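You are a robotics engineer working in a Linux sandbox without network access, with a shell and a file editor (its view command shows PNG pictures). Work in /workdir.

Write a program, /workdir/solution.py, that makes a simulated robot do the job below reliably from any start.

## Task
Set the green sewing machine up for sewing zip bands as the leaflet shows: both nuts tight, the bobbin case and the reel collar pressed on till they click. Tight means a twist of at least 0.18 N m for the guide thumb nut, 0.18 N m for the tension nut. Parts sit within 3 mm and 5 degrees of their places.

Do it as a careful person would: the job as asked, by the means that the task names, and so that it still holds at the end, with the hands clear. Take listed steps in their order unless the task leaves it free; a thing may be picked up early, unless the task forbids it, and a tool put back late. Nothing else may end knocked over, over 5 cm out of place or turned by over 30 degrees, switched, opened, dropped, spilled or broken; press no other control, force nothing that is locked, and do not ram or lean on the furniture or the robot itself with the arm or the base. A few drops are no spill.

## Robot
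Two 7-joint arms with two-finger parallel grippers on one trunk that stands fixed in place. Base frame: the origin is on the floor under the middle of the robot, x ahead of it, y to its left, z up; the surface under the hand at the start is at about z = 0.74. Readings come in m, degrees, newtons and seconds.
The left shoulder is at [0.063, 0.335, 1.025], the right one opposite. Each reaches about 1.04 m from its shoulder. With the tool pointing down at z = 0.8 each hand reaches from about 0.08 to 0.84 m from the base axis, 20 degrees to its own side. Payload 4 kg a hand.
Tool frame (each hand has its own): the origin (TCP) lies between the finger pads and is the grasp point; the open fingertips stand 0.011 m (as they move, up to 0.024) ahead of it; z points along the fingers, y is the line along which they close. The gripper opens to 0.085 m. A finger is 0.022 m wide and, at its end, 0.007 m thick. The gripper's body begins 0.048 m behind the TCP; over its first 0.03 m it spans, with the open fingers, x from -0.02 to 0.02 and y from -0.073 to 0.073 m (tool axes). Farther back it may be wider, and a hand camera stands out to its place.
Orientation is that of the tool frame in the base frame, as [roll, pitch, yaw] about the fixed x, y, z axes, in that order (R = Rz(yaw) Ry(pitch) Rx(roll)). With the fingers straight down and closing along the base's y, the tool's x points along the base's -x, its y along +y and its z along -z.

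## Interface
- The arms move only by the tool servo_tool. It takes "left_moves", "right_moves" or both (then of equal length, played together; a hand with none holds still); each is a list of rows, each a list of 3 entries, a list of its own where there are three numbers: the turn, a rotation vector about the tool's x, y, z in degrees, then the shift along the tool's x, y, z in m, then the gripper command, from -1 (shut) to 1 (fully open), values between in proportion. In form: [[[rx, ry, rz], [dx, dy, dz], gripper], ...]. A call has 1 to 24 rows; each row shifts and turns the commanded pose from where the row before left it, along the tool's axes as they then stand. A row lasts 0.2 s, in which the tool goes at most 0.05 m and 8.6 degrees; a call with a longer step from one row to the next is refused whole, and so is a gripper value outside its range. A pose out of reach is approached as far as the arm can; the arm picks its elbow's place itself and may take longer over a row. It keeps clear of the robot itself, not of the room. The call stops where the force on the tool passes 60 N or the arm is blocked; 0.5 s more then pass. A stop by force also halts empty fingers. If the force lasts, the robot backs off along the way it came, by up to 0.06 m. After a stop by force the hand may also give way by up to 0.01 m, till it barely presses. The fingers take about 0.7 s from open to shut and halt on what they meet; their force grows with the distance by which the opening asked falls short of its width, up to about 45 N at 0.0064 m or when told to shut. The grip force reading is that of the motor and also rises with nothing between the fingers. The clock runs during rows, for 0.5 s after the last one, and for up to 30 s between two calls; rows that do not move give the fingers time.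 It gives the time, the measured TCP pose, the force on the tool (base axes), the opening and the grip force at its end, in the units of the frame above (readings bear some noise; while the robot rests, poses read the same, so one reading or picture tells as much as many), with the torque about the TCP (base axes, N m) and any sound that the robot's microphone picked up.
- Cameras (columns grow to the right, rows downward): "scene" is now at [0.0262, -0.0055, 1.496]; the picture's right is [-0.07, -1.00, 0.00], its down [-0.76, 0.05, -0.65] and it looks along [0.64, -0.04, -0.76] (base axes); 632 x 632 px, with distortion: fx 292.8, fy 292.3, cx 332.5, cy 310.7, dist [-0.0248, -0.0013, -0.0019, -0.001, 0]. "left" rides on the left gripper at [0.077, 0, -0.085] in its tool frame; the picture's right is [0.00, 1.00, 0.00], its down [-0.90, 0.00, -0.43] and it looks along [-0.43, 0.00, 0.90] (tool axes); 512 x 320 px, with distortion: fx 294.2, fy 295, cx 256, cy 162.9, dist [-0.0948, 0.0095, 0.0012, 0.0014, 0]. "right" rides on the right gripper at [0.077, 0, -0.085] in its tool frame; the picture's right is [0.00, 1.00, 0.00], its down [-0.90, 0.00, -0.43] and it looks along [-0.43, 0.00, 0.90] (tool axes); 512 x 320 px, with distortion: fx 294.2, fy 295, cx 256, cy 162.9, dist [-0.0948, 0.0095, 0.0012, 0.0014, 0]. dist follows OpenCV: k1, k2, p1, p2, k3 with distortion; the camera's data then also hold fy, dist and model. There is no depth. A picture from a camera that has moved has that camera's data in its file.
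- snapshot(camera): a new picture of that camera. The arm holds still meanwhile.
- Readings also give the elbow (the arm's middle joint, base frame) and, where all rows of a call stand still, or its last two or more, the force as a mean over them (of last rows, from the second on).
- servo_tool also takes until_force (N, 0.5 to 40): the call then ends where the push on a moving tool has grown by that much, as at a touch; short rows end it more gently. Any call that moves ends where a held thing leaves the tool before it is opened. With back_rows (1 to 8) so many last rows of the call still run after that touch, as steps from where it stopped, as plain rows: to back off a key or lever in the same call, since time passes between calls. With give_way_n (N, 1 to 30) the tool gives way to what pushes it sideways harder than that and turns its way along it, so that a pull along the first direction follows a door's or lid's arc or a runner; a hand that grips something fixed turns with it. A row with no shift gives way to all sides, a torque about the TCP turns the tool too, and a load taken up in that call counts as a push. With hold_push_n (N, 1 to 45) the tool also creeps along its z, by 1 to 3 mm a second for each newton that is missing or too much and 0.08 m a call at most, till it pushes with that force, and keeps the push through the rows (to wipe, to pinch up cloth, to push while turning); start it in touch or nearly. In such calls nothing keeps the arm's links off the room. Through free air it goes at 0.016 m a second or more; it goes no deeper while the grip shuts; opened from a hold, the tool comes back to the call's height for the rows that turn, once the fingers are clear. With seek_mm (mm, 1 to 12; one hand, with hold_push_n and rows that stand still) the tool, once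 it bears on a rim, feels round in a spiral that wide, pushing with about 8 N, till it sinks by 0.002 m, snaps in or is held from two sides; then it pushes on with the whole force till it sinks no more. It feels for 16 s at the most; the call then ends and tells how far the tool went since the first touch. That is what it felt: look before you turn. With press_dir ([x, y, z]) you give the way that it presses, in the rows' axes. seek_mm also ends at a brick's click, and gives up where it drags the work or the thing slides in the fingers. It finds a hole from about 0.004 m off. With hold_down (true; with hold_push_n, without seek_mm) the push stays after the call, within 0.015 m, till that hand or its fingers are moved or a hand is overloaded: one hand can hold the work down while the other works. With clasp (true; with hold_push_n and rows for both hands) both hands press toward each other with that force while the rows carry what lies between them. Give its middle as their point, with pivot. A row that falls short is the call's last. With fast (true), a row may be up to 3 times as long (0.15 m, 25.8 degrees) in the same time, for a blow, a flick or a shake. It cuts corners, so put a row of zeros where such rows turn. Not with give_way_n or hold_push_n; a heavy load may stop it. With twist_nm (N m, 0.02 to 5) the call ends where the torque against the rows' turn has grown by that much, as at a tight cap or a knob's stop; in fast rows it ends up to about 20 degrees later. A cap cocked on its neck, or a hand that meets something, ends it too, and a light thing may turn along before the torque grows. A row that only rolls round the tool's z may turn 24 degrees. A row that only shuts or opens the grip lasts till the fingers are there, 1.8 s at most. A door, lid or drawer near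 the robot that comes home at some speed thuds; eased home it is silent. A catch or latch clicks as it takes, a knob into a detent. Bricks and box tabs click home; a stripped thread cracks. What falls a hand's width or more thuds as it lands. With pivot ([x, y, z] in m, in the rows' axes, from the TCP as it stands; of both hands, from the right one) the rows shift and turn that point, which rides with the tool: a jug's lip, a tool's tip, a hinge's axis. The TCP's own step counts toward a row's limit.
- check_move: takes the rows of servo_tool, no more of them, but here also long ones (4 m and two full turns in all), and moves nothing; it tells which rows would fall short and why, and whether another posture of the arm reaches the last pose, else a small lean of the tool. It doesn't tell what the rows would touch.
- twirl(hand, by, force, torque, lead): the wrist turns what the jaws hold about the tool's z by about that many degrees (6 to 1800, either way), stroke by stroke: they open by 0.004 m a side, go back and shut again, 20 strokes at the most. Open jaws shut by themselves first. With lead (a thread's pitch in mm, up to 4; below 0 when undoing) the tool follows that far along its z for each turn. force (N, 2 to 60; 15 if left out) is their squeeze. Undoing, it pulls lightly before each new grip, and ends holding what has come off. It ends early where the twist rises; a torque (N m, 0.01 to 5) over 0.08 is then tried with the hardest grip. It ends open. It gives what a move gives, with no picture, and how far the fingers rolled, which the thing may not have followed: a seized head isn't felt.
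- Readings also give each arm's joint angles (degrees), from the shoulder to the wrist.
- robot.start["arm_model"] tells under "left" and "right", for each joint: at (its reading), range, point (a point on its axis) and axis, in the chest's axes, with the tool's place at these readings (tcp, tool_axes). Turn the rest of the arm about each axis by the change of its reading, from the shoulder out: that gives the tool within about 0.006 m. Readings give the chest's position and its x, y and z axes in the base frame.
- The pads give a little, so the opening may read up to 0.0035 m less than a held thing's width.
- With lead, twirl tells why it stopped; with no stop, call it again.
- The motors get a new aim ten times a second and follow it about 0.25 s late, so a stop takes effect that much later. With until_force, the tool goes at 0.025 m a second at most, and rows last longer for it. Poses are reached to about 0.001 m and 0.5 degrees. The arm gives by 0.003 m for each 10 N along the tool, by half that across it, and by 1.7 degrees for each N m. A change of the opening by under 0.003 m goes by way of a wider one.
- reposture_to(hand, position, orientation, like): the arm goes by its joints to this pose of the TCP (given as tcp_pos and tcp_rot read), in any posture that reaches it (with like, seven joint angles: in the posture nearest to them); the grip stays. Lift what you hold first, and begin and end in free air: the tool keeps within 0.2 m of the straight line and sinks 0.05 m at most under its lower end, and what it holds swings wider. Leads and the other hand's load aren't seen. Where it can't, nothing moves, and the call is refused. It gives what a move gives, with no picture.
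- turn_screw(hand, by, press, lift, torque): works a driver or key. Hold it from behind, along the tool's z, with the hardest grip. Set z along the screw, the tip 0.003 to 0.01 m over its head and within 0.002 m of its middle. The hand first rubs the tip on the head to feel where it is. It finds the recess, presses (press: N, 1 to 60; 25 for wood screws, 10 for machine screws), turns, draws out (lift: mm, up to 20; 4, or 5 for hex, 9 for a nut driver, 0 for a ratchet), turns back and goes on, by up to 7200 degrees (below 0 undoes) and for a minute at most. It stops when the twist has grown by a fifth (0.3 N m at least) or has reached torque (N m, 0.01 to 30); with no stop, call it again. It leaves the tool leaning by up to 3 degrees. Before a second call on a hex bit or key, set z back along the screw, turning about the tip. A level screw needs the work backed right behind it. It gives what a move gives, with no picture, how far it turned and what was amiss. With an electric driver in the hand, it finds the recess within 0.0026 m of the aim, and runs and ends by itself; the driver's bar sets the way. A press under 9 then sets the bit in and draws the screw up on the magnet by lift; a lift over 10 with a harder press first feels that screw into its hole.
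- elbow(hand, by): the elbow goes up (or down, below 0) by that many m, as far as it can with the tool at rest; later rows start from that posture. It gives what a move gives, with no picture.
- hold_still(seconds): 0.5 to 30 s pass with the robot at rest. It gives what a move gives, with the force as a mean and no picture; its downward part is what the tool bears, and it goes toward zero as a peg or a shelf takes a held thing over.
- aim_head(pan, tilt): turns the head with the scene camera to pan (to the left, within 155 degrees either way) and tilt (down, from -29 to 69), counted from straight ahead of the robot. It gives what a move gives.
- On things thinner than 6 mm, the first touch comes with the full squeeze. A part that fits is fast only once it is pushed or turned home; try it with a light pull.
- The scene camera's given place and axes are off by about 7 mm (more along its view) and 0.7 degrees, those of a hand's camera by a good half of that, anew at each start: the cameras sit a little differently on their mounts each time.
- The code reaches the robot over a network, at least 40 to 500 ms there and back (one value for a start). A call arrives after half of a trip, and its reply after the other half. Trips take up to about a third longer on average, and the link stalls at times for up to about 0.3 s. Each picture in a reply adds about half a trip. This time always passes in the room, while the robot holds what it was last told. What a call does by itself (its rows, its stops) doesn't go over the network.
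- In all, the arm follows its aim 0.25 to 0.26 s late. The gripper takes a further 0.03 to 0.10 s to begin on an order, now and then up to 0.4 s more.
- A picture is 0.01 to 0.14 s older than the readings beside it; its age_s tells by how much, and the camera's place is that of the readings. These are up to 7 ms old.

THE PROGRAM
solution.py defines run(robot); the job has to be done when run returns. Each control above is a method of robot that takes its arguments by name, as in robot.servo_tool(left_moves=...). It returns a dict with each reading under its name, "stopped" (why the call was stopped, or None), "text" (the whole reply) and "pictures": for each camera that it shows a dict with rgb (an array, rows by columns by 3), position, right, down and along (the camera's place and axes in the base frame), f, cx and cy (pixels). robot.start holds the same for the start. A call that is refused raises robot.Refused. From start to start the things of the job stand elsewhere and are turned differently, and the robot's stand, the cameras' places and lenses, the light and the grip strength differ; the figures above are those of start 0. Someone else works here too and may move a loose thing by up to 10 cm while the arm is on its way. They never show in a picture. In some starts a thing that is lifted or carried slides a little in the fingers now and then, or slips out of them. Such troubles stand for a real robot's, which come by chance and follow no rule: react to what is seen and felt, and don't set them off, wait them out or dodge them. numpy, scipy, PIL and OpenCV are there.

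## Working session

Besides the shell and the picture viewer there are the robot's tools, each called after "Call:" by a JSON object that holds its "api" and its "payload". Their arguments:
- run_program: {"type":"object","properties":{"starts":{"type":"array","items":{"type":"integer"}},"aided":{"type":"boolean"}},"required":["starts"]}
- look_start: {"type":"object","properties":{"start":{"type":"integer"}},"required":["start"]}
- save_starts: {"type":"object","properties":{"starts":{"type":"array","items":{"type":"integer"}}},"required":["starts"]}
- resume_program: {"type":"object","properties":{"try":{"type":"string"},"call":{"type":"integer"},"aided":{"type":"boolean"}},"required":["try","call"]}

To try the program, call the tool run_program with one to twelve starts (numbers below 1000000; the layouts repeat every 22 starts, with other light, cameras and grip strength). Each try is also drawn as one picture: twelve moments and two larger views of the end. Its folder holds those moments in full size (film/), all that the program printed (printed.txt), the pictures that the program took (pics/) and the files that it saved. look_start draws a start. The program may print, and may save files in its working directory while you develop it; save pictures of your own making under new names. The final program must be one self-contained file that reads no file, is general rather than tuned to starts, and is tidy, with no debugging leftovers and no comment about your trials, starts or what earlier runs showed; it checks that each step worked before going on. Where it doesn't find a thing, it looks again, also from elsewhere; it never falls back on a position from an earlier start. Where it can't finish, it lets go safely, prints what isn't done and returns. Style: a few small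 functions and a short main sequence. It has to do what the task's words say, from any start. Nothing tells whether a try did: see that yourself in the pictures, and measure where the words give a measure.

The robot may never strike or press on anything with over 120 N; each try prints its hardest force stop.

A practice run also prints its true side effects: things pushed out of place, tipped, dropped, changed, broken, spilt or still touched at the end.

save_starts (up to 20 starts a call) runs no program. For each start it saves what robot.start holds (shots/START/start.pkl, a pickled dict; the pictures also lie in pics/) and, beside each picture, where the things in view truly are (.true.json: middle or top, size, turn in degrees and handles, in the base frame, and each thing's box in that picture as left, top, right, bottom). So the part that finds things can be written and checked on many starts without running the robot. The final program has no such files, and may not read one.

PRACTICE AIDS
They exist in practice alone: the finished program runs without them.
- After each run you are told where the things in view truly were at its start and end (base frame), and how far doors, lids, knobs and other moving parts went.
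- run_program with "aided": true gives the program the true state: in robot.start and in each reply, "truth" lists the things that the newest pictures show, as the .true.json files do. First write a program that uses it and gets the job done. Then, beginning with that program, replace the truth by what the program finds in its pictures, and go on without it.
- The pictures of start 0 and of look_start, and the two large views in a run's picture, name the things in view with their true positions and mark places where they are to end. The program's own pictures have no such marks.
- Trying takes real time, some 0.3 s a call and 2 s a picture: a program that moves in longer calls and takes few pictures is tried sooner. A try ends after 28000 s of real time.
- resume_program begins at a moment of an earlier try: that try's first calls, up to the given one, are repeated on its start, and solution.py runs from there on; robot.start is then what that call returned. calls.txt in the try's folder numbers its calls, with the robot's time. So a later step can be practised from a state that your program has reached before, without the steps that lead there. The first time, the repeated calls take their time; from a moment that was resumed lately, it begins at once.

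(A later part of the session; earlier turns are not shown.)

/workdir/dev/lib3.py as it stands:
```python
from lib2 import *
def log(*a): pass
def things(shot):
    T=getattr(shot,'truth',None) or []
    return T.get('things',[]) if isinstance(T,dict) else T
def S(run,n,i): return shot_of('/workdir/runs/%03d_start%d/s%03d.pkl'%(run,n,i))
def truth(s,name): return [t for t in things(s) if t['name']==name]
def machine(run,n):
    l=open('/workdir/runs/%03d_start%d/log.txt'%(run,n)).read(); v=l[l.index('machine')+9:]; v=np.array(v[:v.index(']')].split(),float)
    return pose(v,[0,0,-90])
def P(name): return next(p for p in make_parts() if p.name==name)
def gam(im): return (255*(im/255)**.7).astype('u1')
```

```bash
cd /workdir && cat src/c_parts.py
```

```text
# ---------------------------------------------------------------- the parts
# A part's frame lies in the middle of its underside.

@dataclass
class Hold:
    """A way to grip a part."""
    width: float
    low: float                  # how high over its underside the pads end
    middle: float = 0.0         # the place on its x axis
    yaw: float = 0.0            # the tool's, in its frame
    true: bool = True           # whether the pads line it up well enough to fit it
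    steepest: float = 32.0      # with more lean the pads would get too little of its side

    @property
    def leans(self):
        return tuple(lean for lean in (0, -6, 6, -12, 12, -18, 18, -25, 25, -32, 32) if abs(lean) <= self.steepest)

    def grasp(self, lean):
        """The tool's pose in the part's frame. Leans over 40 degrees are for parts that lie on their side."""
        sine, cosine = abs(np.sin(np.radians(lean))), abs(np.cos(np.radians(lean)))
        inset, low, beyond = min(6, 0.35 * abs(lean)), self.low, 0
        if abs(lean) > 60:
            inset, beyond = 0, np.clip(self.width / 2 - 2.5 - 11 * cosine, 1, 10)
        elif abs(lean) > 40:
            inset, low = min(inset, (self.width / 2 - 1.5) / cosine - 11), max(low - 7, 2)
        axes = downward([self.yaw], [lean])[0]
        tips = [-np.sign(lean) * inset, 0, fingertip(self.width) - beyond]
        return pose([self.middle, 0, low + (11 - inset) * sine] - axes @ tips, axes)


@dataclass
class Seat:
    """Where a part belongs, in the machine's frame."""
    centre: tuple
    height: float
    rise: float                 # how far above it the part first meets the machine
    clicks: bool = False
    thread: float = 0.0         # how much higher a nut rests before it is screwed down
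    play: float = 0.0           # how far it slides on by itself after the pads have come to rest
    slack: float = 3.5          # any higher than this, and it may have caught on a rim
    pushes: tuple = (3, 3, 8)   # N: how hard it is lowered, one time after the other, before feeling round
    tender: float = np.inf      # any higher than this, and a firm push would prise it out of the fingers

    @property
    def approach(self):
        return max(self.rise + 14, 30)


@dataclass(eq=False)
class Part:
    name: str
    seat: Seat
    holds: list
    solids: list
    holes: list                 # rims that show besides the solids' edges: (radius, z, centre)
    looks: list                 # (material, points of it)
    spot: tuple                 # the blob to search for: (material, middle, radius)
    round: bool = True
    reversible: bool = False    # the same upside down
    pose: np.ndarray = None     # where it was last seen
    leads: list = field(default_factory=list)       # other poses worth a look
    failed: list = field(default_factory=list)      # tool poses from which it could not be gripped
    shifts: int = 0             # how often it has been set down elsewhere
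    done: bool = False

    def at(self, frame):
        return [solid.moved(frame) for solid in self.solids]

    def middle(self, frames):
        return frames[..., :3, :3] @ np.mean(self.extent, axis=0) + frames[..., :3, 3]

    def lowest(self, frame):
        return min(apply(frame, self.rims[:, :3])[:, 2].min(), frame[2, 3])

    def rims(self):
        """Points and directions along all its sharp edges."""
        rows = np.vstack([solid.edges() for solid in self.solids])
        across = np.cross(rows[:, 3:], [0.3, 0.5, 0.8])
        across /= length(across)[:, None]
        probes = [rows[:, :3] + a * across + b * np.cross(rows[:, 3:], across) for a, b, _ in ring(0.25, 0, count=16)]
        buried = np.mean(np.min([solid.distance(np.array(probes)) for solid in self.solids], axis=0) < 0, axis=0)
        sharp = (abs(buried - 0.5) > 0.13) & (buried < 0.9)
        return np.vstack([rows[sharp]] + [circle(radius, z, centre) for radius, z, centre in self.holes])

    def edges(self, eye):
        """Those of its edges and outlines that show from eye, all in its own frame."""
        rows = [self.rims]
        for solid in self.solids:
            if solid.radius and solid.half[2] > 3:
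                across = min(solid.radius / max(length(eye[:2]), 1e-6), 1.0)
                for angle in np.arctan2(eye[1], eye[0]) + np.arccos(across) * np.array([-1, 1]):
                    out = np.array([np.cos(angle), np.sin(angle), 0])
                    way = UP - solid.taper * out
                    heights = np.linspace(-0.7, 0.7, int(2 + solid.half[2] / 4))[:, None] * solid.half[2]
                    line = solid.frame[:3, 3] + solid.radius * out + heights * way
                    rows.append(np.c_[line, np.tile(way, (len(line), 1))])
        rows = np.vstack(rows)
        sight = eye - rows[:, :3]
        probes = rows[:, :3] + np.array([0.8, 2, 4, 7, 11, 17, 26, 40])[:, None, None] * sight / length(sight)[:, None]
        free = np.min([solid.distance(probes).min(0) for solid in self.solids], axis=0) > -0.2
        return rows[free, :3], rows[free, 3:]

    def extent(self):
        return np.minimum(self.rims[:, :3].min(0), 0), self.rims[:, :3].max(0)

    @property
    def size(self):
        return np.ptp(self.extent, axis=0).max()

    @property
    def radius(self):
        return self.extent[1][1]

    @property
    def flip(self):
        return pose(UP * self.extent[1][2], [180, 0, 0])

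    def twins(self, frame):
        """All the poses that stand for the same state as this one."""
        if not self.round:
            return frame[None]
        level = np.degrees(np.arctan2(frame[2, 1], frame[2, 0]))
        frames = frame @ stack(0, turn(np.outer(level + np.arange(0, 360, 10), UP)))
        return np.vstack([frames, frames @ self.flip]) if self.reversible else frames

    def spheres(self):
        return np.c_[self.rims[::3, :3], np.zeros(len(self.rims[::3]))]


class Spring(Part):
    """A part that shows as coils of wire."""
    COILS, MIDDLE, WIRE = np.linspace(1.4, 16.6, 5), 5.4, 1.0

    def edges(self, eye):
        rows = np.vstack([circle(self.MIDDLE, z) for z in self.COILS])
        across = np.cross(rows[:, 3:], eye - rows[:, :3])
        points = np.vstack([rows[:, :3] + across * side * self.WIRE / length(across)[:, None] for side in (1, -1)])
        x, y, z = (points + np.arange(1, 20)[:, None, None] * (eye - points) / length(eye - points)[:, None]).T
        gaps = np.hypot(np.hypot(x, y) - self.MIDDLE, abs(z[..., None] - self.COILS).min(-1))
        free = gaps.min(1) > self.WIRE - 0.15
        return points[free], np.tile(rows[:, 3:], (2, 1))[free]


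def round_part(name, seat, hold, material, solids, holes, kind=Part, **more):
    radius, height = max(s.radius for s in solids), holes[0][1]
    face = np.vstack([ring(radius * share, height - 2, count=8) for share in (0.55, 0.8)])
    more = {"looks": [(material, face)], "spot": (material, (0, 0, height - 2), radius), **more}
    return kind(name, seat, [hold], solids, [(r, z, (0, 0)) for r, z in holes], **more)


def make_parts():
    """The parts in the leaflet's order."""
    def disc(height):
        return round_part("tension disc", Seat(TOP_POST, height, 254 - height), Hold(32, 0.7, steepest=18), "metal",
                          [rod(12.4, (0.5, 3.8), taper=-1.7), rod(15.9, (3.8, 4.4))], [(3.4, 6.8)], reversible=True)

    return [
        round_part("bobbin case", Seat(BAY, 18.5, 20, clicks=True), Hold(33.5, 4.5, steepest=18), "black",
                   [rod(17, (1.2, 8.6), bore=13.8), rod(13.8, (1.2, 3.2)), rod(2.6, (3.2, 11.3))],
                   [(13.8, 9.3), (1, 12.9)]),
        round_part("large bobbin", Seat(BAY, 21, 17, play=1.4, slack=4.5), Hold(25.6, 5.2, steepest=18), "metal",
                   [rod(12.9, (0.5, 11))], [(3, 11.2)], reversible=True),
        Part("bay cover plate", Seat(BAY, 33, 8, slack=1.3, pushes=(3,)),
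             [Hold(35.4, 4.8, -12, yaw) for yaw in (0, 180)] + [Hold(13.4, 4.8, -12, yaw) for yaw in (90, 270)],
             [box((-32.8, 32.8), (-32.8, 32.8), (1, 2.8)), box((-18.7, -5.3), (-17.6, 17.6), (2.8, 14.3))], [],
             [("grey", corners((-28, 8, 28), (-28, 0, 28), [3])), ("black", corners((-15, -9), (-13, 0, 13), [14]))],
             ("grey", (0, 0, 3), 36), round=False),
        Part("zip guide", Seat((-34, -60), BED, 21, tender=15),
             [Hold(37.2, 6.5, -33.6, yaw) for yaw in (90, 270)] + [Hold(43.6, 1.5, -10.5, yaw, False) for yaw in (0, 180)],
             [box((-51.6, -48.8), (-21.8, 21.8), (0, 13.7)), box((-17, -14.4), (-21.8, 21.8), (0, 13.7)),
              box((-48.8, -17), (-21.8, 21.8), (0, 2.5)), box((-14.4, 52.2), (-11, 11), (0, 5))],
             [(3.7, 5, (6.1, 0)), (3.7, 5, (38.1, 0))],
             [("brass", corners((-47, -33, -19), (-17, 0, 17), [5])), ("brass", corners((-4, 14, 30, 47), (-7, 7), [4]))],
             ("brass", (-33, 0, 5), 23), round=False),
        round_part("guide thumb nut", Seat(STUD, 40.7, 16, thread=6.3), Hold(25.6, 5.5), "black",
                   [rod(8, (0, 4.8)), rod(12.8, (4.8, 14.6))], [(3.5, 16), (11.7, 16), (3.5, 0)]),
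        disc(211), disc(218),
        round_part("tension spring", Seat(TOP_POST, 225, 29), Hold(13.2, 8.7), "wire",
                   [rod(6.6, (0.3, 17.2))], [(4.4, 17)], Spring, reversible=True, spot=("wire", (0, 0, 11), 7),
                   looks=[("wire", np.vstack([ring(3, z, count=5) for z in (8, 15)]))]),
        round_part("tension nut", Seat(TOP_POST, 243, 11, thread=6), Hold(27.6, 5.5), "red",
                   [rod(8, (0, 5)), rod(13.8, (5, 14.6))], [(3.3, 16), (12.7, 16), (3.3, 0)]),
        round_part("cone dish", Seat(CONE_POST, 16, 72), Hold(57, 2), "black",
                   [rod(28.7, (0.3, 10.8), bore=26.8), rod(26.8, (0.3, 4))], [(26.8, 11.7), (5.6, 4)]),
        round_part("small thread cone", Seat(CONE_POST, 20, 68), Hold(39.5, 65), "cream",
                   [rod(22.1, (4, 88), taper=0.093), rod(9.2, (88, 102)), rod(24.3, (0, 4))], [(6, 102)],
                   spot=("blue", (0, 0, 98), 10),
                   looks=[("cream", np.vstack([ring(14, z, count=6) for z in (50, 84)])), ("blue", ring(7.5, 101, count=6))]),
        round_part("zip reel", Seat(REEL_POST, 14, 46), Hold(55.7, 12), "cream",
                   [rod(28, (0, 30))], [(5.7, 30)], reversible=True),
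        round_part("reel collar", Seat(REEL_POST, 45, 15, clicks=True), Hold(27.4, 5.5), "blue",
                   [rod(13.9, (0.6, 12.7))], [(5.4, 13.3)], reversible=True),
    ]


# ---------------------------------------------------------------- finding parts

def outline(part, frame, shot, solids):
    """The part's edges that a shot would show at this pose: their points, their pixels and normals in the
    picture, and shares that keep edges that fall together from counting twice."""
    points, ways = part.edges(apply(inverse(frame), shot.eye))
    points, ahead = apply(frame, points), apply(frame, points + ways)
    pixels = shot.project(points)
    along = shot.project(ahead) - pixels
    seen = shot.sees(points, solids) & (length(along) > 0.1)
    seen &= seen.mean() > 0.4
    pixels, along = pixels[seen], along[seen]
    normals, apart = along[:, ::-1] * [-1, 1] / length(along)[:, None], pixels[:, None] - pixels
    overlap = ((apart * normals).sum(-1) / 1.8) ** 2 + (length(apart) / (4 * length(along) + 1)) ** 2
    return points[seen], pixels, normals, 1 / np.exp(-overlap).sum(0)


def sweep(part, frame, shots, solids, shifts):
    """Tries the pose at each of the shifts; gives how much of its outline shows at the best one, and that pose."""
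    middles, score = part.middle(frame) + np.vstack([[0, 0, 0], shifts]), np.zeros(len(shifts))
    for shot in shots:
        _, pixels, normals, shares = outline(part, frame, shot, solids)
        if len(pixels):
            centres, ranges = shot.project(middles), length(middles - shot.eye)
            moved = centres[1:, None] + (pixels - centres[0]) * (ranges[0] / ranges[1:, None, None])
            doubled = np.c_[normals[:, 0] ** 2 - normals[:, 1] ** 2, 2 * normals.prod(1)] * shares[:, None]
            score += read(shot.grain, moved).reshape(len(shifts), -1) @ doubled.ravel() / np.sqrt(shares.sum())
    return score.max(), pose(shifts[score.argmax()]) @ frame


def fit_part(part, frame, shots, solids, slack, reaches=(3, 2, 2), axes=np.eye(3)):
    """Moves the pose onto the part's edges in the shots, within slack along and about the given axes.
    Gives the pose, the share of its edges that were found, and how much edge there was to find."""
    moved = np.zeros(6)
    for reach in reaches:
        handle, rows = pose(part.middle(frame), axes), []
        for shot in shots:
            points, pixels, normals, shares = outline(part, frame, shot, solids)
            if len(points):
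                change, steps = slopes(shot.rgb, pixels, normals, reach)
                offsets, strength = edge_offsets(length(change), steps, reach)
                ends = (pixels + normals * offsets[:, None])[:, None] + normals[:, None, ::-1] * [[1, -1], [-1, 1]]
                askew = length(np.diff(read(shot.rgb, ends), axis=1)[:, 0])
                rows.append(np.c_[pixel_shifts(shot, points, normals, handle), offsets, ramp(strength - askew, 1, 8), shares])
        if not rows:
            return frame, 0.0, 0.0
        jacobian, (offsets, weights, shares) = np.vstack(rows)[:, :6], np.vstack(rows)[:, 6:].T
        step = robust_step(jacobian, offsets, weights * shares, 0.3 * reach, -moved, np.array(slack, float))
        moved += step
        frame = handle @ pose(step[:3], step[3:]) @ inverse(handle) @ frame
    return frame, np.average(weights * np.exp(-((offsets - jacobian @ step) / 0.9) ** 2), weights=shares), shares.sum()


def colour_match(part, frames, shots, solids):
    """For a stack of poses, how well the shots show the part's materials there and none of them around it."""
    low, high = part.extent
    if part.round:
        around = ring(high[0] + 3 + 0.3 * high[2], 0.6 * high[2], count=16)
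    else:
        around = part.rims[:, :3] + 5 * np.sign(part.rims[:, :3]) * [1, 1, 0]
        around = around[np.min([solid.distance(around) for solid in part.solids], axis=0) > 4.5][::6]
    probes = [(material, points, 1 / len(part.looks)) for material, points in part.looks] + [(part.spot[0], around, -0.7)]
    middles = frames[:, :3, :3] @ part.spot[1] + frames[:, :3, 3]
    total, count = np.zeros(len(frames)), np.full(len(frames), 0.3)
    for shot in shots:
        seen = shot.sees(middles, solids)
        if seen.any():
            for material, points, weight in probes:
                world = points @ frames[seen, :3, :3].transpose(0, 2, 1) + frames[seen, None, :3, 3]
                total[seen] += weight * read(shot.colours[material], shot.project(world)).mean(1)
            count += seen
    return total / count


def blobs(shot, material, radius, height):
    """The pixels of the clearest blobs of a material that have about this radius at this height."""
    size = radius * shot.focal[0] / max(length(shot.on_level(shot.centre, height)[0] - shot.eye), 80)
    shrink = min(1.0, 5 / size)
    small = cv2.resize(shot.colours[material], None, fx=shrink, fy=shrink, interpolation=cv2.INTER_AREA)
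    blob = cv2.GaussianBlur(small, (0, 0), 0.55 * size * shrink) - cv2.GaussianBlur(small, (0, 0), 1.3 * size * shrink)
    rows, columns = np.nonzero((blob == cv2.dilate(blob, np.ones((5, 5)))) & (blob > 0.08))
    best = np.argsort(-blob[rows, columns])[:5 if radius > 10 else 14]
    return (np.c_[columns, rows][best] + 0.5) / shrink - 0.5


LIFTS = (0, 8, 16)      # the table, a parts block, a pedestal on it


def ground(points, machine):
    """The height of the table, or of the machine's board, bed, seats or top, under each point."""
    local, height = apply(inverse(machine), points), np.zeros(len(points))
    for solid in BODY + SEATS:
        top = solid.frame[2, 3] + solid.half[2]
        over = solid.distance(np.c_[local[:, :2], np.full(len(local), solid.frame[2, 3])]) < 0
        over &= top < np.maximum(local[:, 2] + 20, BED + 1)
        height[over] = np.maximum(height[over], top)
    return TABLE + height


def lies(part):
    """The ways in which the part may rest on the origin's level, as poses; the upright ones come first."""
    if not part.round:
        turns = [turn([0, 0, yaw]) for yaw in range(0, 360, 12)]
    else:
        turns = [np.eye(3)] + [turn([180, 0, 0])] * (not part.reversible)
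        turns += [turn(22 * axis) @ level for level in turns for axis in ring(1, 0, count=6) if part.radius > 10]
        if part.extent[1][2] > 0.8 * part.extent[1][0]:
            turns += [turn([0, 0, yaw]) @ turn([90, 0, 0]) for yaw in np.arange(12) * (15 if part.reversible else 30)]
    return np.array([pose(-UP * part.lowest(pose(rotation=rotation)), rotation) for rotation in turns])


def guesses(part, shots, machine):
    """Poses of the part that would account for the blobs of its material: on the table, a block or the machine."""
    material, middle, radius = part.spot
    frames = []
    for shot in shots:
        pixels = blobs(shot, material, radius, TABLE + middle[2] + 8)
        aloft = blobs(shot, material, radius, TABLE + middle[2] + 210) if shot.eye[2] > TABLE + 280 else pixels[:0]
        for lie in lies(part):
            offset, points = apply(lie, middle), []
            if len(pixels):
                level = ground(shot.on_level(pixels, TABLE + offset[2] + 15), machine)
                points += [shot.on_level(pixels, np.maximum(level, TABLE + lift) + offset[2]) for lift in LIFTS]
            if len(aloft):
                level = ground(shot.on_level(aloft, TABLE + offset[2] + 210), machine)
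                points.append(shot.on_level(aloft, level + offset[2])[level > TABLE + 200])
            frames += [pose(point - offset) @ lie for point in itertools.chain(*points)]
    return np.reshape(frames, (-1, 4, 4))


@dataclass
class Sighting:
    pose: np.ndarray
    sure: float         # from 0 to about 0.9
    evidence: float     # tells apart the ways in which a part may lie at one place


def rate(part, frame, shots, solids, level):
    """Fits a pose to the shots, keeping it level or not, and judges the fit."""
    reaches = (7, 5, 4, 3, 2, 2) if not part.round else (3, 2, 2) if level else (4, 3, 3, 2, 2, 2)
    frame, support, amount = fit_part(part, frame, shots, solids, [5, 5, 4, *[1e-3 if level else 15] * 2, 15], reaches)
    colour = ramp(colour_match(part, frame[None], shots, solids)[0], -0.2, 0.35)
    support *= colour * ramp(TABLE - part.lowest(frame), 8, 2.5) * min(len(shots) / 2, 1)
    support *= (1 if level else 0.92) * (1 if frame[2, 2] > -0.5 else 0.96)
    return Sighting(frame, support, (support - 0.3) * amount)


def best_lie(part, frames, shots, machine):
    """The best sighting to be had from some guessed poses at one place."""
    middle, blinds = part.middle(frames[0]), [solid.moved(machine) for solid in BODY]
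    views = sorted((shot for shot in shots if shot.sees(middle[None], blinds)[0]), key=lambda s: length(s.eye - middle))[:4]
    steps, level, askew, lying = np.arange(-10.5, 11, 1.5), [], [], []
    for frame in frames if views else ():
        floor = ground(part.middle(frame)[None], machine)[0]
        lifts = np.maximum(floor, TABLE + np.array(LIFTS)) - part.lowest(frame)
        if abs(frame[2, 2]) > 0.999:
            level += [sweep(part, frame, views, blinds, corners(steps, steps, [lift])) for lift in set(lifts)]
        else:
            shifts = corners(steps, steps, lifts[0] + np.arange(-4, 17, 2))
            (askew if abs(frame[2, 2]) > 0.5 else lying).append(sweep(part, frame, views, blinds, shifts))
    level, askew, lying = ([frame for _, frame in sorted(swept, key=lambda found: -found[0])[:4]]
                           for swept in (level, askew, lying))
    rated = [rate(part, frame, views, blinds, True) for frame in level]
    rated += [rate(part, frame, views, blinds, False) for frame in askew[:3] + lying + level[:0 if part.round else 3]]
    best = max(rated, key=lambda sighting: sighting.evidence, default=Sighting(frames[0], 0, 0))
    if abs(best.pose[2, 2]) < 0.5 and best.sure > 0.15:
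        rated = [rate(part, best.pose @ pose(UP * slide), views, blinds, False) for slide in (-3.8, 0, 3.8)]
        best = max(rated + [best], key=lambda sighting: sighting.evidence)
    return best


def sightings(part, shots, machine, solids, places, tries):
    """The part's likeliest places that are clear of the solids, the best first.
    At each, so many ways of lying are tried."""
    frames = guesses(part, shots, machine)
    if not len(frames):
        return []
    middles, ways = part.middle(frames), frames[:, :3, 2 if part.round else 0]
    spots = frames[:, :3, :3] @ part.spot[1] + frames[:, :3, 3]
    left = (abs(middles[:, 0] - 610) < 370) & (abs(middles[:, 1]) < 675)
    for solid in solids:
        left &= solid.distance(middles) > 2
    match = colour_match(part, frames, shots, [solid.moved(machine) for solid in BODY])
    match, found = match + 0.1 * (abs(frames[:, 2, 2]) > 0.999), []
    while len(found) < places and left.any():
        here = left & (length((spots - spots[np.argmax(np.where(left, match, -9))])[:, :2]) < part.spot[2] + 10)
        left &= ~here
        chosen = []
        while len(chosen) < tries and here.any():
            best = np.argmax(np.where(here, match, -9))
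            alike = here & (length(ways - ways[best]) < 0.01)
            chosen.append(np.median(frames[alike & (length((spots - spots[best])[:, :2]) < 17)], axis=0))
            here &= ~alike
        found.append(best_lie(part, chosen, shots, machine))
    found = [one for one in found if all(solid.distance(part.middle(one.pose)) > 0 for solid in solids)]
    return sorted(found, key=lambda sighting: -sighting.sure)
```

```bash
cd /workdir && cat src/b_camera.py; cat dev/hooks.py; cat dev/drops.py; cat dev/build.py
```

```text
# ---------------------------------------------------------------- pictures

@dataclass
class Camera:
    """What is learnt about a hand's camera: its pose on the tool and how it shows the table's wood."""
    mount: np.ndarray
    wood: np.ndarray = None


class Shot:
    """A picture of a hand's camera with the tool pose that it was taken from."""

    def __init__(self, picture, camera, tool, opening):
        self.camera, self.tool = camera, tool
        self.rgb = picture["rgb"].astype(np.float32)
        self.focal = np.array([picture["f"], picture["fy"]])
        self.centre = np.array([picture["cx"], picture["cy"]])
        self.lens = np.array(picture["dist"], float)
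        self.clear = np.zeros(self.rgb.shape[:2], np.uint8)
        self.clear[2:-2, 2:-2] = 1
        for piece in finger_outlines(opening):
            hull = cv2.convexHull(self.project(apply(tool, piece)).round().astype(np.int32))
            cv2.fillConvexPoly(self.clear, hull, 0)
        self.clear = cv2.erode(self.clear, np.ones((7, 7), np.uint8))

    @property
    def frame(self):
        return self.tool @ self.camera.mount

    @property
    def eye(self):
        return self.frame[:3, 3]

    def project(self, points):
        frame = self.frame
        local = (points - frame[:3, 3]) @ frame[:3, :3]
        flat = local[..., :2] / np.maximum(local[..., 2:], 1.0)
        r2 = np.minimum((flat ** 2).sum(-1, keepdims=True), 2.0)
        k1, k2, p1, p2 = self.lens[:4]
        skew = np.array([p2, p1])
        bent = flat * (1 + k1 * r2 + k2 * r2 ** 2 + 2 * (flat @ skew)[..., None]) + skew * r2
        return bent * self.focal + self.centre

    def on_level(self, pixels, z):
        """Where the rays through these pixels come down to the height z."""
        bent = (np.reshape(pixels, (-1, 1, 2)) - self.centre) / self.focal
        flat = cv2.undistortPoints(bent, np.eye(3), self.lens)[:, 0]
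        rays = np.c_[flat, np.ones(len(flat))] @ self.frame[:3, :3].T
        return self.eye + rays * ((z - self.eye[2]) / np.minimum(rays[:, 2], -0.05))[:, None]

    def colours(self):
        """Maps from 0 to 1 of how much each pixel shows each material."""
        redness, blueness, light = log_colour(cv2.GaussianBlur(self.rgb, (0, 0), 0.7))
        redness, blueness = redness - self.camera.wood[0], blueness - self.camera.wood[1]
        tint = -redness - 0.38 * blueness - 0.1
        wood = (abs(redness) < 0.08) & (abs(blueness) < 0.2) & (self.clear > 0)
        green = (tint > 0.1) & (abs(blueness - 0.31) < 0.08) & (self.clear > 0)
        light = light - np.median(np.r_[light[wood], light[green] - 0.15, np.median(light)])
        grey = ramp(redness, -0.08, -0.16) * ramp(tint, 0.11, 0.06) * ramp(blueness, 0.62, 0.52)
        ripple = cv2.GaussianBlur(np.maximum(cv2.GaussianBlur(light, (0, 0), 3) - light, 0), (0, 0), 1.5)
        maps = dict(grey=grey, black=grey * ramp(light, 0.1, -0.4), metal=grey * ramp(light, -0.6, -0.25),
                    cream=grey * ramp(light, -0.4, -0.1) * ramp(blueness, 0.42, 0.34),
                    red=ramp(redness, 0.15, 0.3) * ramp(blueness, -0.05, 0.08),
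                    blue=ramp(blueness, 0.48, 0.6) * ramp(redness, -0.3, -0.4),
                    brass=ramp(tint, -0.02, 0.06) * ramp(blueness, 0.0, -0.15),
                    wire=0.6 * ramp(redness, 0.05, -0.2) + 0.8 * ramp(ripple, 0, 0.25),
                    wood=ramp(abs(redness), 0.14, 0.08) * ramp(tint, 0.0, -0.04))
        return {name: (values * self.clear).astype(np.float32) for name, values in maps.items()}

    def grain(self):
        """The direction across the picture's edges as a vector of twice the angle, near 0 where there is no edge."""
        down, right = np.gradient(cv2.GaussianBlur(self.rgb, (0, 0), 0.6), axis=(0, 1))
        xx, yy, xy = (right * right).sum(-1), (down * down).sum(-1), (right * down).sum(-1)
        scale = self.clear / (cv2.dilate(xx + yy, np.ones((5, 5))) + 8)
        return cv2.GaussianBlur(np.dstack([(xx - yy) * scale, 2 * xy * scale]), (0, 0), 0.9)

    def sees(self, points, solids=()):
        seen = read(self.clear, self.project(points), cv2.INTER_NEAREST) > 0
        for solid in solids:
            seen &= ~solid.hides(self.eye, points)
        return seen


def ramp(values, zero, one):
    return np.clip((values - zero) / (one - zero), 0, 1)


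def log_colour(rgb):
    red, green, blue = np.moveaxis(np.log(rgb + 4), -1, 0)
    return red - green, blue - green, green


def learn_wood(shots):
    """Sets the colour of the table's wood for the camera of these shots; other colours count from it."""
    redness, blueness, _ = log_colour(np.vstack([shot.rgb[shot.clear > 0][::7] for shot in shots]))
    brown = (redness > 0.15) & (redness < 0.7) & (blueness < -0.2)
    shots[0].camera.wood = np.median(redness[brown]), np.median(blueness[brown])


def read(image, pixels, interpolation=cv2.INTER_LINEAR):
    """The image's values at an array of pixels of any shape; 0 outside."""
    flat = np.clip(pixels, -9, 9999).astype(np.float32).reshape(len(pixels), -1, 2)
    values = cv2.remap(image, flat, None, interpolation)
    return values.reshape(pixels.shape[:-1] + image.shape[2:])


def edge_offsets(strength, steps, reach):
    """Picks a peak in each row of edge strengths, favouring near ones; gives its offset and strength."""
    inner = strength[:, 1:-1]
    peaks = inner * ((inner >= strength[:, 2:]) & (inner > strength[:, :-2]))
    best = np.argmax(peaks * np.exp(-(steps[1:-1] / reach) ** 2), axis=1) + 1
    a, b, c = (strength[np.arange(len(best)), best + i] for i in (-1, 0, 1))
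    fine = np.clip(0.5 * (a - c) / np.minimum(a - 2 * b + c, -1e-6), -1, 1)
    return steps[best] + fine * (steps[1] - steps[0]), b * (peaks.max(1) > 0)


def slopes(image, pixels, normals, reach):
    """The image's change per pixel along the normals, out to reach on both sides."""
    steps = np.arange(-reach - 1, reach + 1.01, 0.5)
    line = pixels[:, None] + normals[:, None] * steps[:, None]
    sideways = (normals[:, ::-1] * [1, -1])[:, None]
    profile = sum(read(image, line + k * sideways, cv2.INTER_CUBIC) for k in (-1, 0, 1)) / 3
    return profile[:, 2:] - profile[:, :-2], steps[1:-1]


def robust_step(jacobian, offsets, weights, spread, prior, slack):
    """The change of the unknowns that best explains the offsets, and draws them by prior within slack."""
    step = np.zeros(len(prior))
    for _ in range(6):
        w = weights / (1 + ((offsets - jacobian @ step) / spread) ** 2)
        step = np.linalg.solve(jacobian.T @ (jacobian * w[:, None]) + np.diag(slack ** -2.0),
                               jacobian.T @ (w * offsets) + prior / slack ** 2)
    return step


def pixel_shifts(shot, points, normals, frame):
    """How far the points' pixels go along the normals per mm and per degree that frame moves in itself."""
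    local, base = apply(inverse(frame), points), shot.project(points)
    moves = list(np.eye(3)) + [np.cross(axis, local) * np.pi / 180 for axis in np.eye(3)]
    return np.stack([((shot.project(apply(frame, local + 0.01 * move)) - base) * normals).sum(1) / 0.01
                     for move in moves], axis=1)


# ---------------------------------------------------------------- finding the machine

def greenness(shot):
    redness, blueness, _ = log_colour(shot.rgb)
    return ramp(redness - shot.camera.wood[0], -0.12, -0.34) * ramp(blueness - shot.camera.wood[1], 0.52, 0.42)


def rough_machine(shots):
    """The bed is the long patch that is green from every side."""
    grid = np.stack(np.meshgrid(np.arange(250, 1000, 4.0), np.arange(-560, 560, 4.0), [TABLE + BED]), -1)[:, :, 0]
    seen = np.array([shot.sees(grid) for shot in shots])
    green = np.array([read(greenness(shot), shot.project(grid)) > 0.5 for shot in shots]) & seen
    patch = ((green.sum(0) > 0.75 * seen.sum(0)) & (seen.sum(0) >= 3)).astype(np.float32)
    best = (0, None)
    for yaw in range(-135, -44, 3):
        axes = turn([0, 0, yaw])
        local = np.abs(np.stack(np.meshgrid(*[np.arange(-220, 221, 4.0)] * 2, [0]), -1)[:, :, 0] @ axes)
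        outside = np.maximum(local[..., 0] - 180, local[..., 1] - 88)
        kernel = (outside < 0) / np.sum(outside < 0) - (abs(outside - 15) < 15) / np.sum(abs(outside - 15) < 15)
        match = cv2.filter2D(patch, -1, kernel, borderType=cv2.BORDER_CONSTANT)
        if match.max() > best[0]:
            best = (match.max(), pose([*grid.reshape(-1, 3)[match.argmax(), :2], TABLE], axes))
    if best[0] < 0.4:
        raise Trouble("the sewing machine is not in sight")
    return best[1]


def machine_edges(eye):
    """Sharp edges of the machine as seen from eye, in its frame: points, directions, and +1 or -1 where
    it is known that the picture gets brighter or darker outward."""
    def loop(points, per_side, sign):
        ways = np.roll(points, -1, 0) - points
        share = (np.arange(per_side)[:, None, None] + 0.5) / per_side
        return np.c_[(points + share * ways).reshape(-1, 3), np.tile(ways, (per_side, 1)),
                     np.full(per_side * len(points), sign)]

    def square(centre, half, z):
        return np.c_[centre + half * np.array([[-1, -1], [1, -1], [1, 1], [-1, 1]]), np.full(4, z)]

    rows = [loop(square((0, 0), np.array([180, 88]), BED), 30, 0), loop(square(BAY, 33.75, BED), 12, 1),
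            loop(ring(32.1, 14, REEL_POST), 1, 0)]
    rows += [loop(ring(5.9, 13.7, bolt, 8), 1, 0) for bolt in BOLTS]
    for centre, radius, zs in ((REEL_POST, 5, (25, 55)), (CONE_POST, 5, (30, 75)), (TOP_POST, 3, (222, 245))):
        aside = np.cross(UP, np.r_[centre, 0] - eye)
        for side in (-1, 1):
            rows += [[*(np.r_[centre, z] + aside * side * radius / length(aside)), *UP, 0] for z in np.linspace(*zs, 8)]
    rows = np.vstack(rows)
    return rows[:, :3], rows[:, 3:6] / length(rows[:, 3:6])[:, None], rows[:, 6]


def fit_machine(shots, machine):
    """Fits the machine's pose and both cameras' mounts to the machine's edges in all the shots."""
    cameras = list({id(shot.camera): shot.camera for shot in shots}.values())
    slack = np.r_[50, 50, 1e-3, 1e-3, 1e-3, 10, np.tile([4, 4, 6, 0.5, 0.5, 0.5], len(cameras))]
    moved = np.zeros(len(slack))
    for reach in (16, 10, 6, 4, 3, 2, 2):
        solids, equations = [solid.moved(machine) for solid in BODY], []
        for shot in shots:
            eye = apply(inverse(machine), shot.eye)
            points, ways, signs = machine_edges(eye)
            if reach > 5:
                points, ways, signs = points[:120], ways[:120], signs[:120]
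                points[np.cross(ways, eye - points)[:, 2] < 0, 2] = 10
            points, ahead = apply(machine, points), apply(machine, points + ways)
            seen = shot.sees(points, solids)
            if seen.sum() < 10:
                continue
            points, pixels, signs = points[seen], shot.project(points[seen]), signs[seen, None]
            along = shot.project(ahead[seen]) - pixels
            normals = along[:, ::-1] * [-1, 1] / length(along)[:, None]
            if reach > 5:
                change, steps = slopes(greenness(shot), pixels, normals, reach)
                strength = np.maximum(-60 * change, 0)
            else:
                change, steps = slopes(shot.rgb, pixels, normals, reach)
                strength = np.where(signs == 0, length(change), np.maximum(signs * change.sum(-1) / 1.7, 0))
            offsets, strength = edge_offsets(strength, steps, reach)
            jacobian = np.zeros((len(points), len(slack)))
            jacobian[:, :6] = pixel_shifts(shot, points, normals, machine)
            column = 6 + 6 * [camera is shot.camera for camera in cameras].index(True)
            jacobian[:, column:column + 6] = -pixel_shifts(shot, points, normals, shot.frame)
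            equations.append(np.c_[jacobian, offsets, np.clip(strength / 12 - 0.2, 0, 1)])
        equations = np.vstack(equations)
        jacobian, offsets, weights = equations[:, :-2], equations[:, -2], equations[:, -1]
        step = robust_step(jacobian, offsets, weights * 4, 0.2 * reach, -moved, slack)
        moved += step
        machine = machine @ pose(step[:3], step[3:6])
        for camera, change in zip(cameras, step[6:].reshape(-1, 6)):
            camera.mount = camera.mount @ pose(change[:3], change[3:])
    misfit = np.median(abs(offsets[weights > 0.3]))
    if misfit > 0.8:
        raise Trouble("the sewing machine's edges do not fit")
    DEBUG.update(moved=moved, misfit=misfit, n=(weights > 0.3).sum())
    return machine
import pickle, time, traceback
DEBUG={}
np.set_printoptions(suppress=True,precision=1,linewidth=200)
class Log:
    f=None; n=0; truth={}; clock=0
def print(*a,**k):
    import builtins
    if "file" in k: builtins.print(*a,**k)
    else: log("PRINT",*a)
def log(*a):
    if Log.f is None: Log.f=open('log.txt','w')
    print('[%4.0f]'%Log.clock,*a,file=Log.f,flush=True)
_take=Arm.take
def take(self,reply):
    Log.clock=reply.get('clock',Log.clock); self.reply=reply; _take(self,reply)
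    Log.q=getattr(Log,'q',None) or open('joints.txt','w')
    print('%.0f'%Log.clock,self.side[0],np.round(reply[self.side+'_joint angles']).astype(int),'elbow off %.0f'%length(self.elbow-self.joints(self.tool[None])[0][0]),self.setting(self.tool).round().astype(int),file=Log.q,flush=True)
    if reply.get('heard'): log('heard',repr(reply['heard']))
    for k in reply:
        if 'out of reach' in k: log('REACH',reply[k],reply['left_joint angles'],reply['right_joint angles'],reply['left_tcp_pos'],reply['right_tcp_pos'])
    return reply
Arm.take=take
def shoot(self):
    self.take(self.robot.hold_still(seconds=0.5))
    r=self.listen(self.robot.snapshot(camera=self.side)); p=r['pictures'][self.side]
    s=Shot(p,self.camera,self.tool,self.opening); s.truth=r.get('truth'); s.n=Log.n; Log.n+=1
    pickle.dump(dict({k:v for k,v in p.items() if k!='rgb'},png=cv2.imencode('.png',p['rgb'])[1],side=self.side,tool=self.tool,open=self.opening,truth=s.truth,mount=self.camera.mount,wood=self.camera.wood,clock=Log.clock),open('s%03d.pkl'%s.n,'wb'))
    return s
Arm.shoot=shoot
def things(shot):
    T=getattr(shot,'truth',None) or []
    return T.get('things',[]) if isinstance(T,dict) else T
def true_offset(shot,part,frame,axes):
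    T=[t for t in things(shot) if t['name']==part.name]
    if not T: return None
    t=min(T,key=lambda t:length(np.multiply(t['centre'],1e3)-part.middle(frame)))
    return (np.multiply(t['centre'],1e3)-part.middle(frame))@axes[:3,:3],t['tilt'],None if part.round else round((t['yaw']-heading(frame)+180)%360-180,1)
def log_move(step,m):
    f=lambda s:(m.arm.setting(s.pose@m.grasp).round().astype(int).tolist(),round(s.opening-m.width),round(s.cost,1),s.stroke)
    log('MOVE',step.__name__,m.part.name,m.arm.side,'w',m.width,'lean %.0f'%np.degrees(np.arcsin(m.grasp[2,0])),'tilt %.0f'%tilt(m.part.pose),*f(m.source),'->',*f(m.target))
def log_stock(b,shots):
    class S: truth=[t for s in shots for t in things(s)]
    log('machine',b.machine[:3,3],'misfit %.2f'%DEBUG['misfit'])
    for p in b.parts:
        e=p.pose is not None and true_offset(S,p,p.pose,pose())
        if p.pose is None or (e and length(e[0])>5): log('STOCK',p.name,None if p.pose is None else (p.pose[:3,3],tilt(p.pose),e))
_inspect=inspect
def inspect(bench,part,guess):
    r=_inspect(bench,part,guess)
    log('inspect',part.name,guess[:3,3].round(),'->',r and (part.pose[:3,3],round(tilt(part.pose)),'sure %.2f'%rate(part,part.pose,r,bench.body,True).sure,'shots',r[0].n,'true',true_offset(r[0],part,part.pose,pose())))
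    return r
_run=run
def run(robot):
    try: _run(robot)
    except Exception: log(traceback.format_exc()); raise
    log('END')
def look_in_hand(move):
    """Sees how the part sits between the fingers now, in case it has slid."""
    arm, part = move.arm, move.part
    shot = arm.shoot()
    frame, support, _ = fit_part(part, in_hand(move), [shot], [], [2, 0.3, 1, 0.3, 3, 0.3], (6, 4, 3, 2, 2), arm.tool[:3, :3])
    slid = (frame[:3, 3] - in_hand(move)[:3, 3]) @ arm.tool[:3, :3]
    log('in hand', part.name, 'shot', shot.n, 'support %.2f' % support, slid, 'tilt %.1f' % tilt(frame), 'true', true_offset(shot, part, in_hand(move), arm.tool))


_push_home=push_home
def push_home(bench,move):
    if move.source is not move.target: look_in_hand(move)
    _push_home(bench,move)
# practice only: lets go of each part once at a random moment of its carry
class Drop: left=None; done=set(); bench=None; rng=None
_carry=carry
def carry(bench,move):
    if move.part not in Drop.done: Drop.left=int(Drop.rng.integers(20,50)); Drop.move=move
    try:
        _carry(bench,move)
    finally: Drop.left=None
class Wrap:
    def __init__(s,r): s.r=r
    def __getattr__(s,k): return getattr(s.r,k)
    def servo_tool(s,**kw):
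        key=next(k for k in kw if k.endswith('_moves')); rows=kw[key]
        if Drop.left is None or Drop.left>=len(rows):
            if Drop.left is not None: Drop.left-=len(rows)
            return s.r.servo_tool(**kw)
        k,m=Drop.left,Drop.move; Drop.left=None; Drop.done.add(m.part); m.arm.asked=min(m.width+14,85)
        kw[key]=rows[:k]+[[r[0],r[1],m.arm.asked/42.5-1] for r in rows[k:k+3]]
        r=dict(s.r.servo_tool(**kw)); r['stopped']='left the tool'; log('DROP',m.part.name,np.multiply(r[m.arm.side+'_tcp_pos'],1e3).round()); return r
def tighten(move): pass
_check=check_seated
def check_seated(bench,move):
    if move.part.seat.thread: move.part.pose,move.part.done=raised(bench.seat_of(move.part),6),True
    else: _check(bench,move)
_install=install; skip=set()
def install(bench,part):
    if part.seat.centre in skip: part.done=True; return
    try: _install(bench,part)
    except Trouble as e:
        log('FAILED',part.name,e); skip.add(part.seat.centre); part.done=True
_run2=run
def run(robot):
    Drop.rng=np.random.default_rng(int(abs(robot.start['left_tcp_pos'][0]*1e4+robot.start['right_tcp_pos'][1]*1e5)))
    _run2(Wrap(robot))

_aside=plan_aside
def plan_aside(bench,part):
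    global STEEP
    if 55<tilt(part.pose)<125 and not part.shifts:
        keep,STEEP=STEEP,()
        try: m=_aside(bench,part)
        finally: STEEP=keep
        if m: return m
    return _aside(bench,part)
_nm=next_move; NG={}
def next_move(bench,part):
    try: return _nm(bench,part)
    except Missing: raise
    except Trouble:
        NG[part]=NG.get(part,0)+1
        if NG[part]>2: raise Missing('no grip three times')
        raise
import glob,sys,re
s=''.join(open(f).read() for f in sorted(glob.glob('/workdir/src/[a-y]_*.py')))
if sys.argv[1:]==['final']:
    s=''.join(l for l in s.splitlines(True) if not re.match(r'\s*(if \w+: )?(log(_\w+)?\(|DEBUG\.)',l))
    assert not re.search(r'(?<![.\w])log\(|DEBUG|true_offset|\.reply',s)
else:
    for f in sys.argv[1:]: s+='\n\n'+open(f).read()
open('/workdir/solution.py','w').write(s); compile(s,'s','exec')
```

```bash
cd /workdir && for r in 044 046; do for d in runs/${r}_start*; do echo "== $d"; grep -E "in hand reel collar|FAILED reel collar|seated reel collar" $d/log.txt | cut -c1-170 | tail -2; done; done; echo; grep -hE "in hand (large bobbin|tension disc|tension spring|zip reel)" runs/04[3456]_start*/log.txt | grep -E ", 1[0-9][0-9], None" | cut -c1-150
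```

```text
== runs/044_start0
[2583] seated reel collar support 0.76 [ 1.2  0.3 -0.1] tilt 0.2 ['snap'] true (array([ 0.4,  0. , -0.6]), 0, None)
== runs/044_start1
[1621] in hand reel collar shot 172 support 0.69 [0.1 0.2 0. ] tilt 1.7 true (array([ 0.2,  0.7, -0.3]), 0, None)
[1630] seated reel collar support 0.76 [ 0.3 -0.2  0.2] tilt 0.6 ['snap'] true (array([-0.1, -0. , -0.6]), 0, None)
== runs/044_start12
== runs/044_start16
== runs/044_start20
== runs/044_start3
[4321] in hand reel collar shot 351 support 0.78 [-1.   0.3  0.2] tilt 2.0 true (array([ 0.6, -0.6, -0.4]), 0, None)
[4333] seated reel collar support 0.78 [ 0.3 -0.5  0.1] tilt 1.1 ['snap'] true (array([ 0.2, -0. , -0.6]), 0, None)
== runs/044_start5
[2438] in hand reel collar shot 324 support 0.80 [-3.3  0.4  0.1] tilt 0.5 true (array([-3.1, -0.4, -0.1]), 0, None)
[2450] seated reel collar support 0.75 [ 0.1 -0.5 -0.3] tilt 0.5 ['snap'] true (array([-0. ,  0. , -0.7]), 0, None)
== runs/044_start8
[2120] seated reel collar support 0.86 [ 0.8 -0.3 -0.3] tilt 0.2 ['snap'] true (array([ 0.3,  0.2, -0.6]), 0, None)
== runs/046_start10
[2367] in hand reel collar shot 238 support 0.67 [-0.1  0.1 -0.1] tilt 2.0 true (array([-0. ,  0. ,  0.2]), 0, None)
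[2377] seated reel collar support 0.87 [-0.3 -0.2 -0.1] tilt 0.2 ['snap'] true (array([ 0.1, -0. , -0.7]), 0, None)
== runs/046_start13
[2152] in hand reel collar shot 178 support 0.75 [-0.2  0.2  0.2] tilt 2.2 true (array([-0.2,  0.2,  0.6]), 0, None)
[2164] seated reel collar support 0.73 [ 0.3 -0.4  0.1] tilt 0.5 ['snap'] true (array([ 0.2,  0.1, -0.6]), 0, None)
== runs/046_start14
[2108] in hand reel collar shot 189 support 0.80 [-0.1  0.1  0.3] tilt 2.1 true (array([-0.2, -0.2, -0.2]), 0, None)
[2117] seated reel collar support 0.77 [ 0.1  0.1 -0.4] tilt 0.7 ['snap'] true (array([ 0. ,  0.1, -0.6]), 0, None)
== runs/046_start17
[2545] in hand reel collar shot 211 support 0.79 [-0.5  0.2 -0. ] tilt 1.9 true (array([ 0.6, -0.1, -0.4]), 0, None)
[2556] seated reel collar support 0.76 [-0.1 -0.2  0.4] tilt 0.5 ['snap'] true (array([ 0. ,  0.2, -0.6]), 0, None)
== runs/046_start4
[2571] in hand reel collar shot 247 support 0.64 [-0.4  0.4  0. ] tilt 1.4 true (array([-0.5, -0.4, -0.2]), 0, None)
[2581] seated reel collar support 0.77 [ 0.6 -0.  -0.1] tilt 0.6 ['snap'] true (array([-0. , -0.2, -0.6]), 0, None)
== runs/046_start6
[5067] in hand reel collar shot 365 support 0.54 [-0.   0.5  0.1] tilt 1.6 true (array([ 0. , -0. ,  0.9]), 180, None)
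[5133] FAILED reel collar the reel collar could not be fitted: it does not go onto its seat
== runs/046_start7
[2937] in hand reel collar shot 279 support 0.72 [0.3 0.2 0.3] tilt 2.6 true (array([-0.6, -0.2, -0.1]), 0, None)
[2948] seated reel collar support 0.85 [ 0.1 -0.2 -0.5] tilt 0.3 ['snap'] true (array([ 0.1,  0. , -0.7]), 0, None)
== runs/046_start9
[4566] in hand reel collar shot 307 support 0.75 [-0.7  0.2  0. ] tilt 1.5 true (array([-0.3, -0.2, -0.1]), 180, None)
[4631] FAILED reel collar the reel collar could not be fitted: it does not go onto its seat

[1456] in hand tension disc shot 77 support 0.54 [-0.3  0.2  0. ] tilt 0.5 true (array([ 0.6, -0.6,  0. ]), 180, None)
[ 880] in hand tension disc shot 82 support 0.57 [-1.4  0.1 -0.2] tilt 1.0 true (array([-0. , -0.2, -0.2]), 180, None)
[1137] in hand tension disc shot 100 support 0.56 [-1.5 -0.1 -0.3] tilt 0.5 true (array([-0.6, -0.5, -0.1]), 179, None)
[2028] in hand tension disc shot 212 support 0.55 [-0.9 -0.2 -0.3] tilt 0.6 true (array([-0.2, -0.2, -0.2]), 179, None)
[3177] in hand zip reel shot 322 support 0.56 [-0.6  0.3 -0.2] tilt 0.3 true (array([ 1.3, -0.3, -0.3]), 179, None)
[3345] in hand zip reel shot 326 support 0.57 [-0.7  0.3  0. ] tilt 0.2 true (array([0.9, 0.5, 0.2]), 180, None)
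[3518] in hand zip reel shot 330 support 0.58 [-1.   0.3 -0.2] tilt 0.9 true (array([ 0.3,  0.3, -0.5]), 180, None)
[3686] in hand zip reel shot 334 support 0.53 [-0.5  0.3 -0.1] tilt 0.5 true (array([ 1.2, -0.4, -0.1]), 180, None)
[3853] in hand zip reel shot 338 support 0.58 [-0.9  0.3 -0.2] tilt 0.3 true (array([0.5, 0. , 0.2]), 180, None)
[4024] in hand zip reel shot 342 support 0.57 [-0.5  0.3 -0.2] tilt 0.5 true (array([ 0.8, -0.3,  0.1]), 180, None)
[4197] in hand zip reel shot 346 support 0.56 [-0.5  0.3 -0.1] tilt 0.4 true (array([ 0.8, -0.2, -0. ]), 180, None)
[1285] in hand tension disc shot 127 support 0.65 [-1.2  0.  -0.1] tilt 0.3 true (array([ 0.3, -0.1, -0.7]), 180, None)
[1239] in hand tension disc shot 104 support 0.70 [-0.8  0.1 -0.2] tilt 0.6 true (array([ 0.4,  0.1, -0. ]), 180, None)
[1176] in hand tension disc shot 103 support 0.51 [-0.3  0.3 -0.2] tilt 0.5 true (array([-0.3,  0.4,  1. ]), 180, None)
[ 454] in hand large bobbin shot 45 support 0.50 [-0.5  0.2  0.2] tilt 0.3 true (array([-0.2,  0.7, -0.5]), 179, None)
[1246] in hand tension disc shot 105 support 0.72 [-0.6 -0.1 -0.4] tilt 1.5 true (array([-0.1, -0.4, -0.3]), 180, None)
[2461] in hand zip reel shot 237 support 0.63 [ 0.2  0.5 -0.4] tilt 0.4 true (array([ 0.7, -0.3,  0.5]), 180, None)
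[2036] in hand tension disc shot 173 support 0.75 [-0.   0.2 -0.2] tilt 1.2 true (array([-0.1, -0.2, -0. ]), 180, None)
```

```bash
cd /workdir && cat dev/view.py; R=40 python dev/view.py 046 6 'reel collar' 267 268 350 351 362 363
```

```text
# view.py run start name shot... : crops with truth centre
from lib3 import *
run,n=int(sys.argv[1]),int(sys.argv[2]); name=sys.argv[3]; ims=[]; R=float(os.environ.get('R',70))
for i in map(int,sys.argv[4:]):
    s=S(run,n,i); T=truth(s,name)
    if T: c=np.multiply(T[0]['centre'],1e3); print(i,s.side,c,T[0]['tilt'],T[0]['yaw']); im=crop(s,c,R,400)[0]
    else: im=cv2.resize(s.rgb.astype('u1'),(640,400)); print(i,'no truth')
    ims.append(gam(im))
cv2.imwrite('/workdir/v/a.png',np.hstack(ims)[...,::-1])
267 left [387. 105. 746.] 0 -14.0
268 left [387. 105. 746.] 0 -14.0
350 left [400.   2. 746.] 180 -137.0
351 left [400.   2. 746.] 180 -137.0
362 left [399.   0. 746.] 180 -119.0
363 left [399.   0. 746.] 180 -119.0
```

View /workdir/v/a.png

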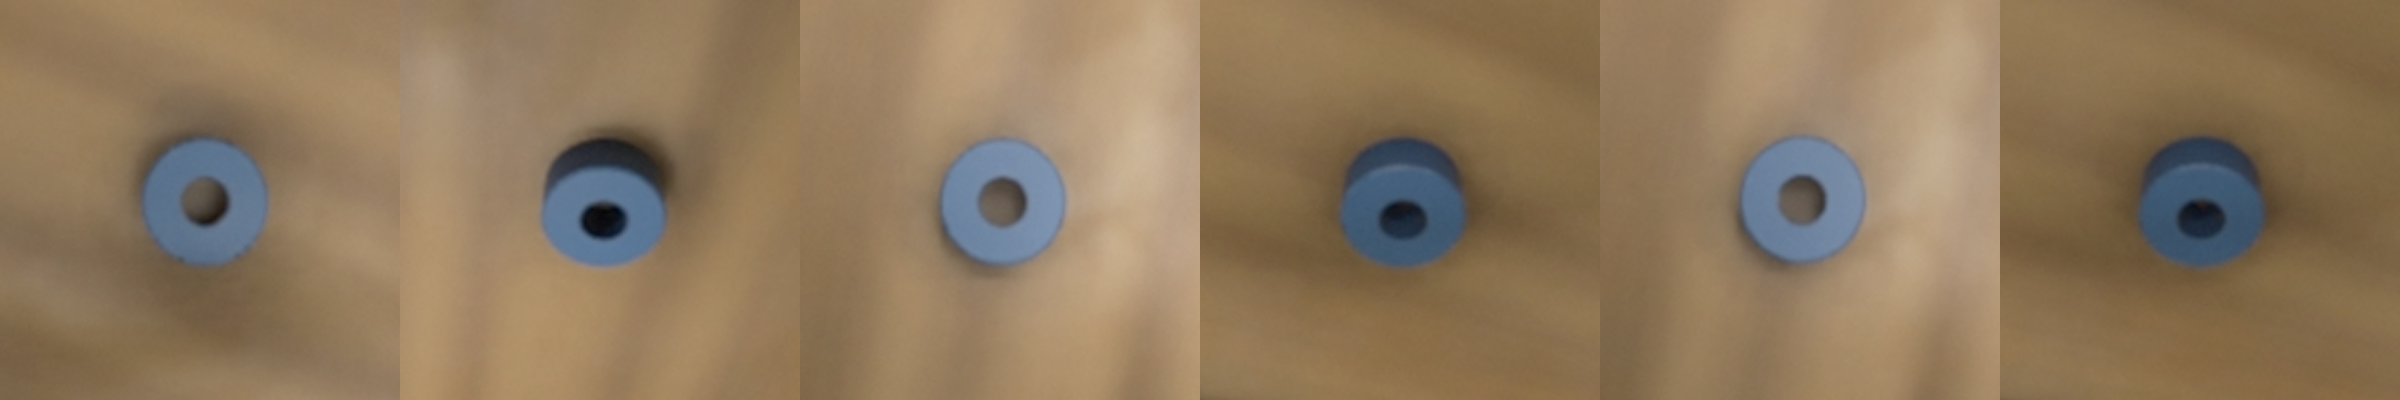

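```bash
cd /workdir && ls start0/pics; ls v | head -50; grep -n "zip reel" runs/044_start*/log.txt | grep -E "FAILED|TROUBLE" | cut -c1-200 | head -20
```

```text
000_left.json
000_left.png
000_right.json
000_right.png
000_scene.json
000_scene.png
a.png
all0.png
all1.png
all2.png
b.png
c.png
runs/044_start0/log.txt:248:[2455] TROUBLE zip reel it slipped out of the fingers
runs/044_start1/log.txt:223:[1493] TROUBLE zip reel it slipped out of the fingers
runs/044_start1/log.txt:232:[1532] TROUBLE zip reel it slipped out of the fingers
runs/044_start20/log.txt:233:[1800] TROUBLE zip reel it slipped out of the fingers
runs/044_start3/log.txt:265:[2985] TROUBLE zip reel it slipped out of the fingers
runs/044_start3/log.txt:272:[3027] TROUBLE zip reel it slipped out of the fingers
runs/044_start3/log.txt:303:[3274] TROUBLE zip reel it does not go onto its seat
runs/044_start3/log.txt:327:[3442] TROUBLE zip reel it does not go onto its seat
runs/044_start3/log.txt:352:[3615] TROUBLE zip reel it does not go onto its seat
runs/044_start3/log.txt:376:[3783] TROUBLE zip reel it does not go onto its seat
runs/044_start3/log.txt:399:[3950] TROUBLE zip reel it does not go onto its seat
runs/044_start3/log.txt:424:[4121] TROUBLE zip reel it does not go onto its seat
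runs/044_start5/log.txt:202:[2240] TROUBLE zip reel it slipped out of the fingers
runs/044_start8/log.txt:214:[1989] TROUBLE zip reel it slipped out of the fingers
```

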